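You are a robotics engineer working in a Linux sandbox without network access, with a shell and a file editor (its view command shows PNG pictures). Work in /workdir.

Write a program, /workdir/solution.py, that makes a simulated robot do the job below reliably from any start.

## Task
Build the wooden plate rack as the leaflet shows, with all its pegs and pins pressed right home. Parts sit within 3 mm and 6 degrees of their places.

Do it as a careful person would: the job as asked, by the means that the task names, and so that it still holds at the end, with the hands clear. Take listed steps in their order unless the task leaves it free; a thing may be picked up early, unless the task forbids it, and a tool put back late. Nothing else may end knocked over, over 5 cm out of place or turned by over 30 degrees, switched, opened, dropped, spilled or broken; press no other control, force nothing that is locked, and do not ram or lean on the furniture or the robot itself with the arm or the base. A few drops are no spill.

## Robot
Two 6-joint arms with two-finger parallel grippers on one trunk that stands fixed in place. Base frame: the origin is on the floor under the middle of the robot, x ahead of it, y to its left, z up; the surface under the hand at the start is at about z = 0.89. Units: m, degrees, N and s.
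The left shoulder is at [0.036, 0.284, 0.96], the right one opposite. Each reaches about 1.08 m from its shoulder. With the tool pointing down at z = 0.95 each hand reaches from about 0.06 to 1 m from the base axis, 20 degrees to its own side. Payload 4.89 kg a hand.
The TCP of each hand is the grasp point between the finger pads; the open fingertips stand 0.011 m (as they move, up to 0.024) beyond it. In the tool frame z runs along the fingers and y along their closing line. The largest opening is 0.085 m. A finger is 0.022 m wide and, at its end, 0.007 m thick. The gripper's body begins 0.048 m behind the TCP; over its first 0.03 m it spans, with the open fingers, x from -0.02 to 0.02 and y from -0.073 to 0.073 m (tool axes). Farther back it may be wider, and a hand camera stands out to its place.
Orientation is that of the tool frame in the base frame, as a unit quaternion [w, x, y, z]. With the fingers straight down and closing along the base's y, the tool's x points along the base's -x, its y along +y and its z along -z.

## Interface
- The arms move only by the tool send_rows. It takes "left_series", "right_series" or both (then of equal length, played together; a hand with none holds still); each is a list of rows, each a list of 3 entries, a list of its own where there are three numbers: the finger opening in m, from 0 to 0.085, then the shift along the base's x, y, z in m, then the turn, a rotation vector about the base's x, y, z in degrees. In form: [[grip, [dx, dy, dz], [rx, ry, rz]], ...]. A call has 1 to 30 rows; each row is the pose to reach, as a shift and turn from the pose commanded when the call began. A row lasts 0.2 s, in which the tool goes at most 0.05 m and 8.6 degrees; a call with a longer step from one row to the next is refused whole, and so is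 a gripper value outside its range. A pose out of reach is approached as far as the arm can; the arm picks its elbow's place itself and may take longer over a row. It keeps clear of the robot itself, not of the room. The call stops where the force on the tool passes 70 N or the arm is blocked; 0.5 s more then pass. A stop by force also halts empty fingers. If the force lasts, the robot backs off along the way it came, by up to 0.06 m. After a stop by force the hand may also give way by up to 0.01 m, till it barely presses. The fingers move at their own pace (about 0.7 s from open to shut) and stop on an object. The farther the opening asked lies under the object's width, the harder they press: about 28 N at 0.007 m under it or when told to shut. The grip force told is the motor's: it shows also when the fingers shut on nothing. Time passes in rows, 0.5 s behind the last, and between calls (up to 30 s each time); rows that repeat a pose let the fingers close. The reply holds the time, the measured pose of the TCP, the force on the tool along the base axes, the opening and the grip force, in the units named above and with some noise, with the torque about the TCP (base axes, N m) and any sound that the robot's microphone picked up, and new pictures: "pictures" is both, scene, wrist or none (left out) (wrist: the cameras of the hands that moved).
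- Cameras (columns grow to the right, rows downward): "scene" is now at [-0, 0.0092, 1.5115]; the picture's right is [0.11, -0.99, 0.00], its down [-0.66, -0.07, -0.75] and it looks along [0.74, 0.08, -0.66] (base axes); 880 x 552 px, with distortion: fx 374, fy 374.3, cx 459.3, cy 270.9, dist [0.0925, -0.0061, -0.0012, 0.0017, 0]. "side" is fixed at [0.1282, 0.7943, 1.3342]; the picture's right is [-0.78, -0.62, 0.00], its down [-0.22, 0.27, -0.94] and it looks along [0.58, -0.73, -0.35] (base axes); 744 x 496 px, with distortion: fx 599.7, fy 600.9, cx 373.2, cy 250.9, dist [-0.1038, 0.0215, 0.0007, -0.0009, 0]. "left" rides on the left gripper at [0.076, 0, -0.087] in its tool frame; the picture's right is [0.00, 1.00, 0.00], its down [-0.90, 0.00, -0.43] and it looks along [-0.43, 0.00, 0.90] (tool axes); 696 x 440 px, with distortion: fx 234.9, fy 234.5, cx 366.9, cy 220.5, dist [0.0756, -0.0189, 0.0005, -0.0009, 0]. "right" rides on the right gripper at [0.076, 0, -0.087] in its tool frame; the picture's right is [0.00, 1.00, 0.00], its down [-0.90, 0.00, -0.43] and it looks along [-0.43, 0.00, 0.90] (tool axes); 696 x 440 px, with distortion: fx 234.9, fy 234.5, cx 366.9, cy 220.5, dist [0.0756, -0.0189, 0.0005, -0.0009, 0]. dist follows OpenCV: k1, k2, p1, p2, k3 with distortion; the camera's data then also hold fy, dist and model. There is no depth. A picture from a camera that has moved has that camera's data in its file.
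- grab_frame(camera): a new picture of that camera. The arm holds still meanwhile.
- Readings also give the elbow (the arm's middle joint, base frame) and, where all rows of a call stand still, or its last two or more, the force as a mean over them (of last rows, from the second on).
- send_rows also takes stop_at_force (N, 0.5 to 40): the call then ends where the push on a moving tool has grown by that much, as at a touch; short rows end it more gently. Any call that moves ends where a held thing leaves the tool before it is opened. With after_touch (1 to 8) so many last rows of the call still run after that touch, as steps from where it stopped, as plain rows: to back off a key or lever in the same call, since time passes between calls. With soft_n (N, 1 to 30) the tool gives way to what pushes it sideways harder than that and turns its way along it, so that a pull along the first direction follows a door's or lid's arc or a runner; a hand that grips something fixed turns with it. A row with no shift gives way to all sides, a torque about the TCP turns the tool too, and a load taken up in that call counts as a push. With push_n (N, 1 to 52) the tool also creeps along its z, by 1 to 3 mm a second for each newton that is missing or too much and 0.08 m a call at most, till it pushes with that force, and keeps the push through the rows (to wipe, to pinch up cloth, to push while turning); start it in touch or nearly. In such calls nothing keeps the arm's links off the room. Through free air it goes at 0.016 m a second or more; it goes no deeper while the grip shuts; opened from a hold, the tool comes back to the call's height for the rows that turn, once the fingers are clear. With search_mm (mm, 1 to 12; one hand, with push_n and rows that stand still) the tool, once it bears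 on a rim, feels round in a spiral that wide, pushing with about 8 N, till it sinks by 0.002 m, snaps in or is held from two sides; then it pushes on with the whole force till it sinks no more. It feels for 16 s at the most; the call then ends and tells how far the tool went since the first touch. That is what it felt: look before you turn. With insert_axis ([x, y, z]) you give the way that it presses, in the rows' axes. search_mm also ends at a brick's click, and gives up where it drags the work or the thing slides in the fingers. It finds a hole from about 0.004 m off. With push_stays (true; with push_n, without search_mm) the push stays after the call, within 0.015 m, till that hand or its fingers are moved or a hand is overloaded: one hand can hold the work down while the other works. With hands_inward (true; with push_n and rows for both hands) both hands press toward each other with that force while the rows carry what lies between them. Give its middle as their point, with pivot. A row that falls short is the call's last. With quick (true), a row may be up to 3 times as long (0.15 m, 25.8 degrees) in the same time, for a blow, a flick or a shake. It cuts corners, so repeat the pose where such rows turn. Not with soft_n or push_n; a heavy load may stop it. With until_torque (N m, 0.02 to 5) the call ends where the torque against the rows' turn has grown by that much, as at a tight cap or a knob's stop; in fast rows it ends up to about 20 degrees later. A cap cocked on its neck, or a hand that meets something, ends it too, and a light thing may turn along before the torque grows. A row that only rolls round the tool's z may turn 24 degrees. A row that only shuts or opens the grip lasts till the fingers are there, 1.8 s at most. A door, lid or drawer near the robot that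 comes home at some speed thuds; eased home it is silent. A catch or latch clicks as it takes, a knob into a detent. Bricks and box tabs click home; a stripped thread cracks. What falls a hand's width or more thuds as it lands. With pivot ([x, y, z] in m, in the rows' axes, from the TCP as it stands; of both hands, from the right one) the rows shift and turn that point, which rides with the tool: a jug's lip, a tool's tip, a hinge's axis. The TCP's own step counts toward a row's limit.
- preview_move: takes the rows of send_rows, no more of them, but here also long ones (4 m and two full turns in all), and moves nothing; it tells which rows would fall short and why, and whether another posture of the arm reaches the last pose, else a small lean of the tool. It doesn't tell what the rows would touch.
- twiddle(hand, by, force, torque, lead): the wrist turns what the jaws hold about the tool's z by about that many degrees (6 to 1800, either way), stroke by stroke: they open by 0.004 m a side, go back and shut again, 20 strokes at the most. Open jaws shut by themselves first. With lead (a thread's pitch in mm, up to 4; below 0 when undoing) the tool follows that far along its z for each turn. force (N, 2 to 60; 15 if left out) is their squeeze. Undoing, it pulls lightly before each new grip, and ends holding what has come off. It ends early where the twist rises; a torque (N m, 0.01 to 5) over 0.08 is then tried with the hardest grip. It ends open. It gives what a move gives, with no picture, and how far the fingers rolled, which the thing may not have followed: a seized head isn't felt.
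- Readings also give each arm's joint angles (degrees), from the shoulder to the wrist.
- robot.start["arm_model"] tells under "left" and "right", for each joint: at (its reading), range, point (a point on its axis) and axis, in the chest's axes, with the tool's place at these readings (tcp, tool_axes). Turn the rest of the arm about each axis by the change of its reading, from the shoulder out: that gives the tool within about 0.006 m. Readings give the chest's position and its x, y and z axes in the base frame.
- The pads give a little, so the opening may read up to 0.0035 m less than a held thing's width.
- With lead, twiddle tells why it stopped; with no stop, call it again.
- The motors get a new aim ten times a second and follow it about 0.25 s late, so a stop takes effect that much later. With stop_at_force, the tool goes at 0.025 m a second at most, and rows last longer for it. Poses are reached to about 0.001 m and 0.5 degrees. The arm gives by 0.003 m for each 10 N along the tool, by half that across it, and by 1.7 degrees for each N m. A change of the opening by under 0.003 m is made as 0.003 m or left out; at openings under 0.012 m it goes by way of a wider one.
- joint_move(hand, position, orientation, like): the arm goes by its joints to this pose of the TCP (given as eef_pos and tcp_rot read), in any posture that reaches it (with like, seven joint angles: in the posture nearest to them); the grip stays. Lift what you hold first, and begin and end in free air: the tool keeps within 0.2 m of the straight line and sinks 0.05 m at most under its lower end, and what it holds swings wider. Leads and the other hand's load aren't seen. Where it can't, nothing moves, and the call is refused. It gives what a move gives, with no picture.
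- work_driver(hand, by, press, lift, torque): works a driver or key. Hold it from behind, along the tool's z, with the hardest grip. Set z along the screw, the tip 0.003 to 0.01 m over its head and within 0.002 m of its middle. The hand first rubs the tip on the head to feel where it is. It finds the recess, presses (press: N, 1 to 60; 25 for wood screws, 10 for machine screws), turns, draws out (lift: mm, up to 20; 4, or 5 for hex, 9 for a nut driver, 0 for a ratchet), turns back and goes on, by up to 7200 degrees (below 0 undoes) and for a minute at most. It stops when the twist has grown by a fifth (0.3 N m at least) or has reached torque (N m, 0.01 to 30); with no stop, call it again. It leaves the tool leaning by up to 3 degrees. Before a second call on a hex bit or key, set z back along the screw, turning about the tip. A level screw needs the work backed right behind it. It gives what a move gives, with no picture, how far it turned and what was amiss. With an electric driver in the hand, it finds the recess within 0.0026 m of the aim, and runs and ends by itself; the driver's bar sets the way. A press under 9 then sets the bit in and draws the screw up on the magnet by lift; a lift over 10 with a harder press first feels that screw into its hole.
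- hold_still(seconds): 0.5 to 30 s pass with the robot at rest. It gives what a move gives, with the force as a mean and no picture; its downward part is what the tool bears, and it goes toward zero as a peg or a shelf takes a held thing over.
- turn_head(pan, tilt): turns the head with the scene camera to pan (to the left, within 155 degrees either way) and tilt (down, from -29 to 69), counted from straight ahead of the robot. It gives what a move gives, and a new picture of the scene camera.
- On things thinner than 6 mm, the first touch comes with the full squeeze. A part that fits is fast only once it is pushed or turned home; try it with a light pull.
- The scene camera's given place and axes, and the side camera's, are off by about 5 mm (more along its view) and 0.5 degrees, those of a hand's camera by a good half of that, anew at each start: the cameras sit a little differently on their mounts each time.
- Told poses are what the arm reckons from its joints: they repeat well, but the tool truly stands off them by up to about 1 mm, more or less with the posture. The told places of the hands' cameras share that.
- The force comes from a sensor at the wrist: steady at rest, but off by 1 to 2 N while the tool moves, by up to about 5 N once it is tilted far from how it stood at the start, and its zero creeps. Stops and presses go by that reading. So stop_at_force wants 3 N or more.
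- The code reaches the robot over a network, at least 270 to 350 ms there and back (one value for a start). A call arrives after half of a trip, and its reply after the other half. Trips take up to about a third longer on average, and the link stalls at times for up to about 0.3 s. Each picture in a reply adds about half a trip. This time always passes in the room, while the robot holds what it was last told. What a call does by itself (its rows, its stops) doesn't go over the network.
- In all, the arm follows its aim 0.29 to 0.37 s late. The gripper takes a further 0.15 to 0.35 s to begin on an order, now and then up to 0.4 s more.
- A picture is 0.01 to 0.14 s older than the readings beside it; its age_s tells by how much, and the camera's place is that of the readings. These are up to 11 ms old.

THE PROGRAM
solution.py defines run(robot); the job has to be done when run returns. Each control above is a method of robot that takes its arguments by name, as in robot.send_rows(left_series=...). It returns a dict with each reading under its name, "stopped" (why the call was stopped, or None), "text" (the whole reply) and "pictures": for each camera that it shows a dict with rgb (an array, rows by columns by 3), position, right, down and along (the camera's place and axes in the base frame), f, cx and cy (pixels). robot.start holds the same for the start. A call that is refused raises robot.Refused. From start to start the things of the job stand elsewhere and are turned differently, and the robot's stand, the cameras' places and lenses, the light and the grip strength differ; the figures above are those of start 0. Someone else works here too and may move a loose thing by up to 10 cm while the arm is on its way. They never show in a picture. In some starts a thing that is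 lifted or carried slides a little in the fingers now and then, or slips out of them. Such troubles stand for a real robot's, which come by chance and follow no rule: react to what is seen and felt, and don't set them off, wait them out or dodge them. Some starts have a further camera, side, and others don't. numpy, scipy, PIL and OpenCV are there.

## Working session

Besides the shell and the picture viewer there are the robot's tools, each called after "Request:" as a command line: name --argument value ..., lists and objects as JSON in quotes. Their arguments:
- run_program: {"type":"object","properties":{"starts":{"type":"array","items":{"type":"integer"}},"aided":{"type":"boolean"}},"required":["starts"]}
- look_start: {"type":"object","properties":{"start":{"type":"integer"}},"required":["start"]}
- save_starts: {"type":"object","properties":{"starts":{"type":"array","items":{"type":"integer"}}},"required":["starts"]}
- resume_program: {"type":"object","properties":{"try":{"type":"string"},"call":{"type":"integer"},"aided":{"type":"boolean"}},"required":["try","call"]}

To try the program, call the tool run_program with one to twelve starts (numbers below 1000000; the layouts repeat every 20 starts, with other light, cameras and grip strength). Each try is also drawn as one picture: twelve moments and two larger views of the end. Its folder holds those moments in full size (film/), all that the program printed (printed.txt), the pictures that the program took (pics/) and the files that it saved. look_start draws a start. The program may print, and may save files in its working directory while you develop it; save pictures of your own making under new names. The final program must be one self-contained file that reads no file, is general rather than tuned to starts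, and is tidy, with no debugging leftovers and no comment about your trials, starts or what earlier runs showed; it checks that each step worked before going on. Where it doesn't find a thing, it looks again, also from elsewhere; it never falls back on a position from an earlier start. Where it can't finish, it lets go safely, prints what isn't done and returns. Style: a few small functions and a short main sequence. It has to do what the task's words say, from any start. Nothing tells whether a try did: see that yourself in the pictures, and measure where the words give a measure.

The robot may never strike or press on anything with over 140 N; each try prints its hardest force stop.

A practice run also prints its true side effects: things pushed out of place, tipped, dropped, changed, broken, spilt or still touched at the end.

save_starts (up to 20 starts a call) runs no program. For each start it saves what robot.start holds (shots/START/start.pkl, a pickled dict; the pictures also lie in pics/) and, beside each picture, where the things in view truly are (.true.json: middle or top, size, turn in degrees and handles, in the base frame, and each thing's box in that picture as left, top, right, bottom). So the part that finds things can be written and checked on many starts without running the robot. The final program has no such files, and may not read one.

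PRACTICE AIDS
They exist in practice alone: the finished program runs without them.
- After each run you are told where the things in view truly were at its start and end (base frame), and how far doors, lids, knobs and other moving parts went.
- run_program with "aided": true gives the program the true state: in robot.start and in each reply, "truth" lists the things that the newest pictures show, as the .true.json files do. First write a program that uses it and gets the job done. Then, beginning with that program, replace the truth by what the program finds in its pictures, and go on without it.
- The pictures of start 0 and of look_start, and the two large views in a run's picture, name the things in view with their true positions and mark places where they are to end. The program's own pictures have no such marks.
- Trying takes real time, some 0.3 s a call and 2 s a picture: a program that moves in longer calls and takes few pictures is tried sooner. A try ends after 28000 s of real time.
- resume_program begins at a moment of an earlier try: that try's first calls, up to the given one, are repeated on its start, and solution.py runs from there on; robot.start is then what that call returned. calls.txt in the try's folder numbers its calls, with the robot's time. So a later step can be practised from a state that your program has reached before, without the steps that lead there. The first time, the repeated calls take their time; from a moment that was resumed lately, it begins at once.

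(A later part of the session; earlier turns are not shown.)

View /tmp/v1.png

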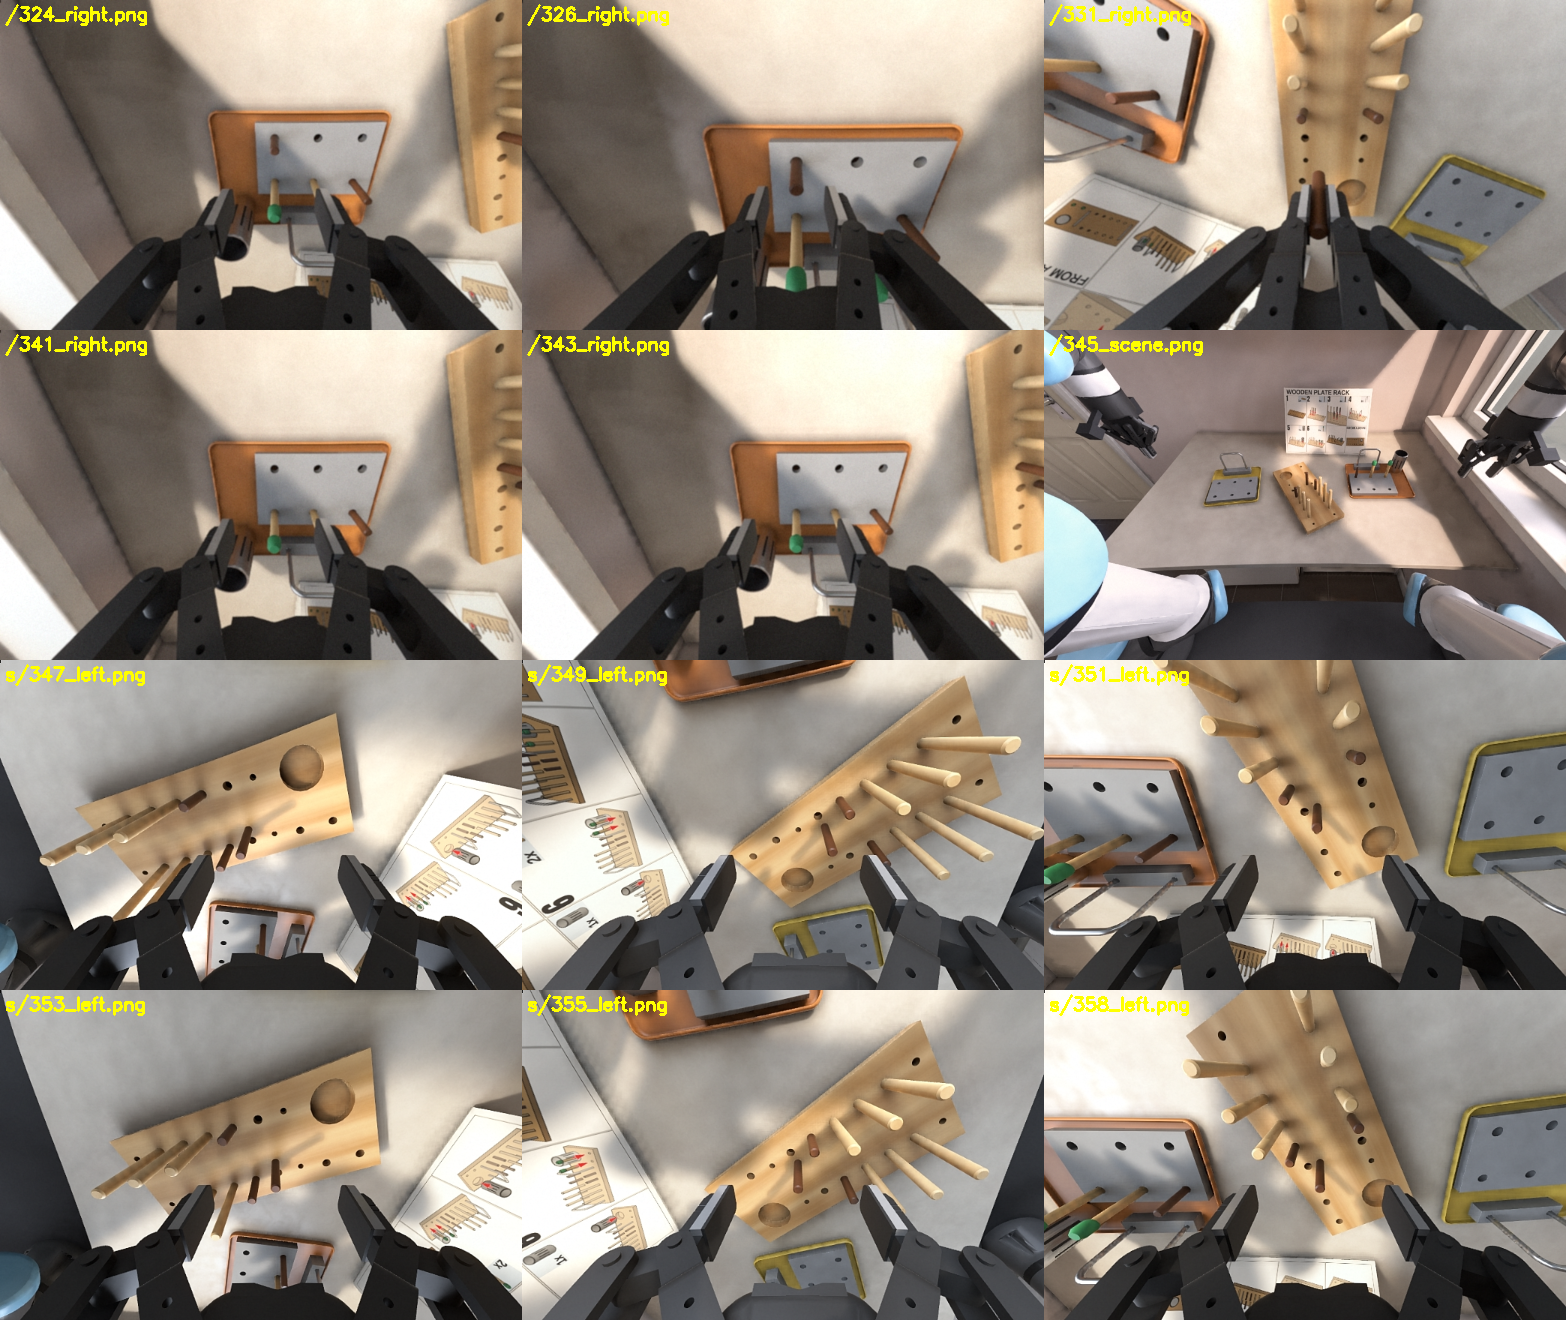

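View /tmp/v2.png

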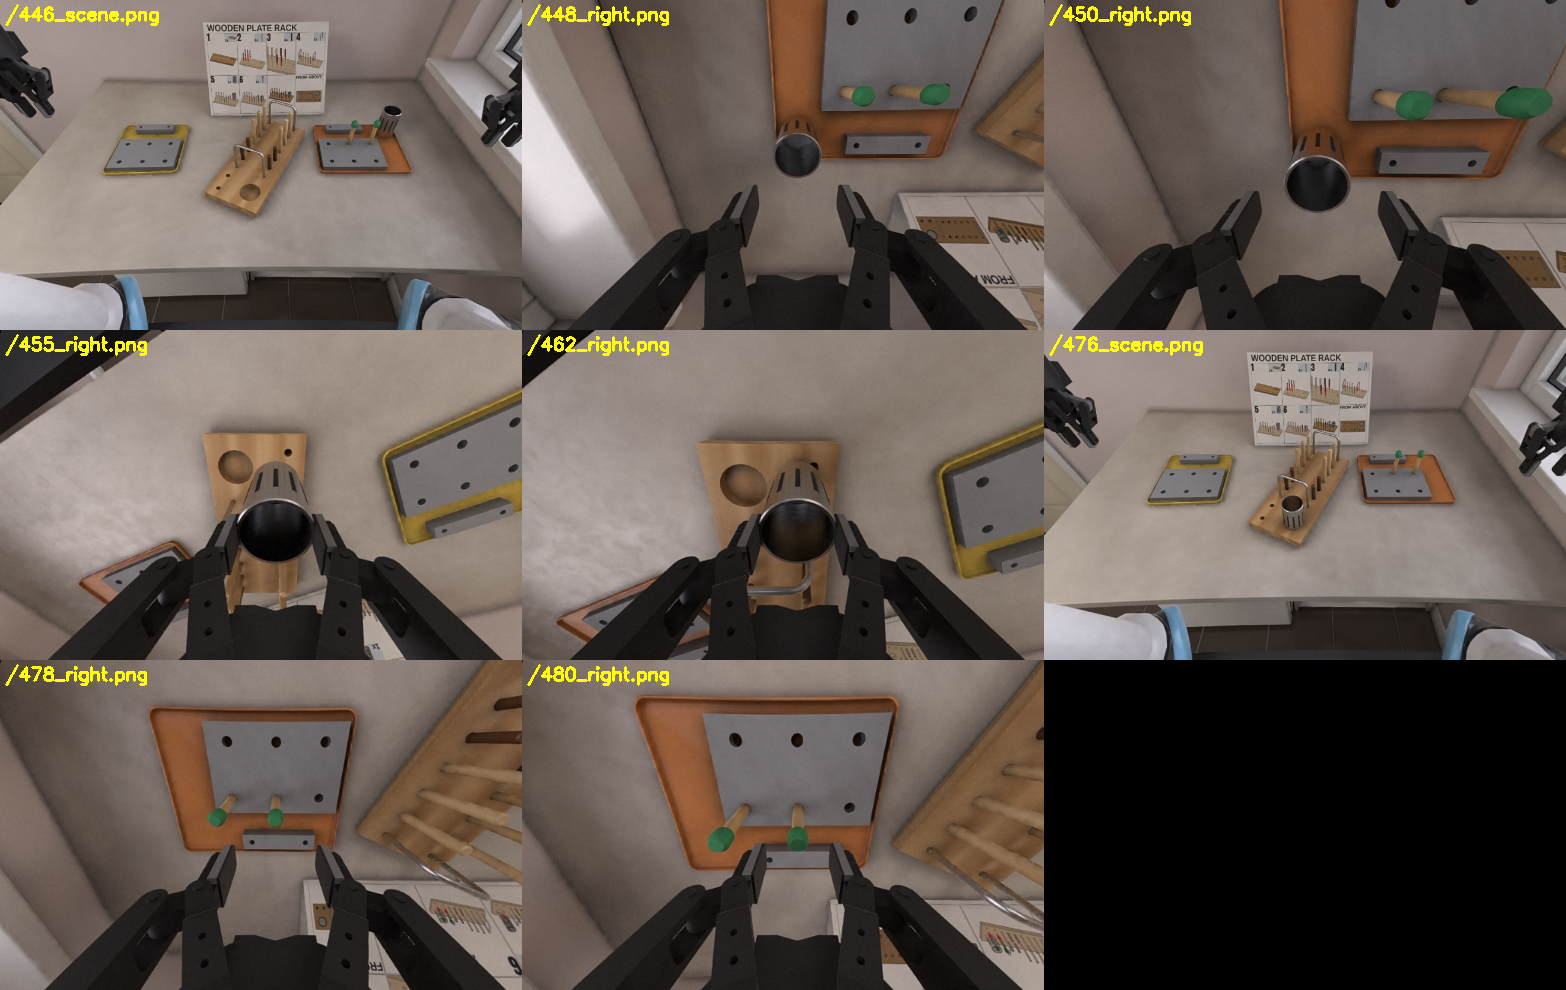

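```bash
cd /workdir && md5sum solution.py runs/036_start96/solution.py runs/037_start119/solution.py && grep -c "DEV\|truth\|open(" solution.py; grep -l "sits" runs/03[67]*/printed.txt | wc -l; grep -c "The rack is built" runs/03[67]*/printed.txt | grep -c ":1"
```

```text
e4c91d4859cbff0be0d8344dba32a635  solution.py
e4c91d4859cbff0be0d8344dba32a635  runs/036_start96/solution.py
e4c91d4859cbff0be0d8344dba32a635  runs/037_start119/solution.py
0
8
24
```

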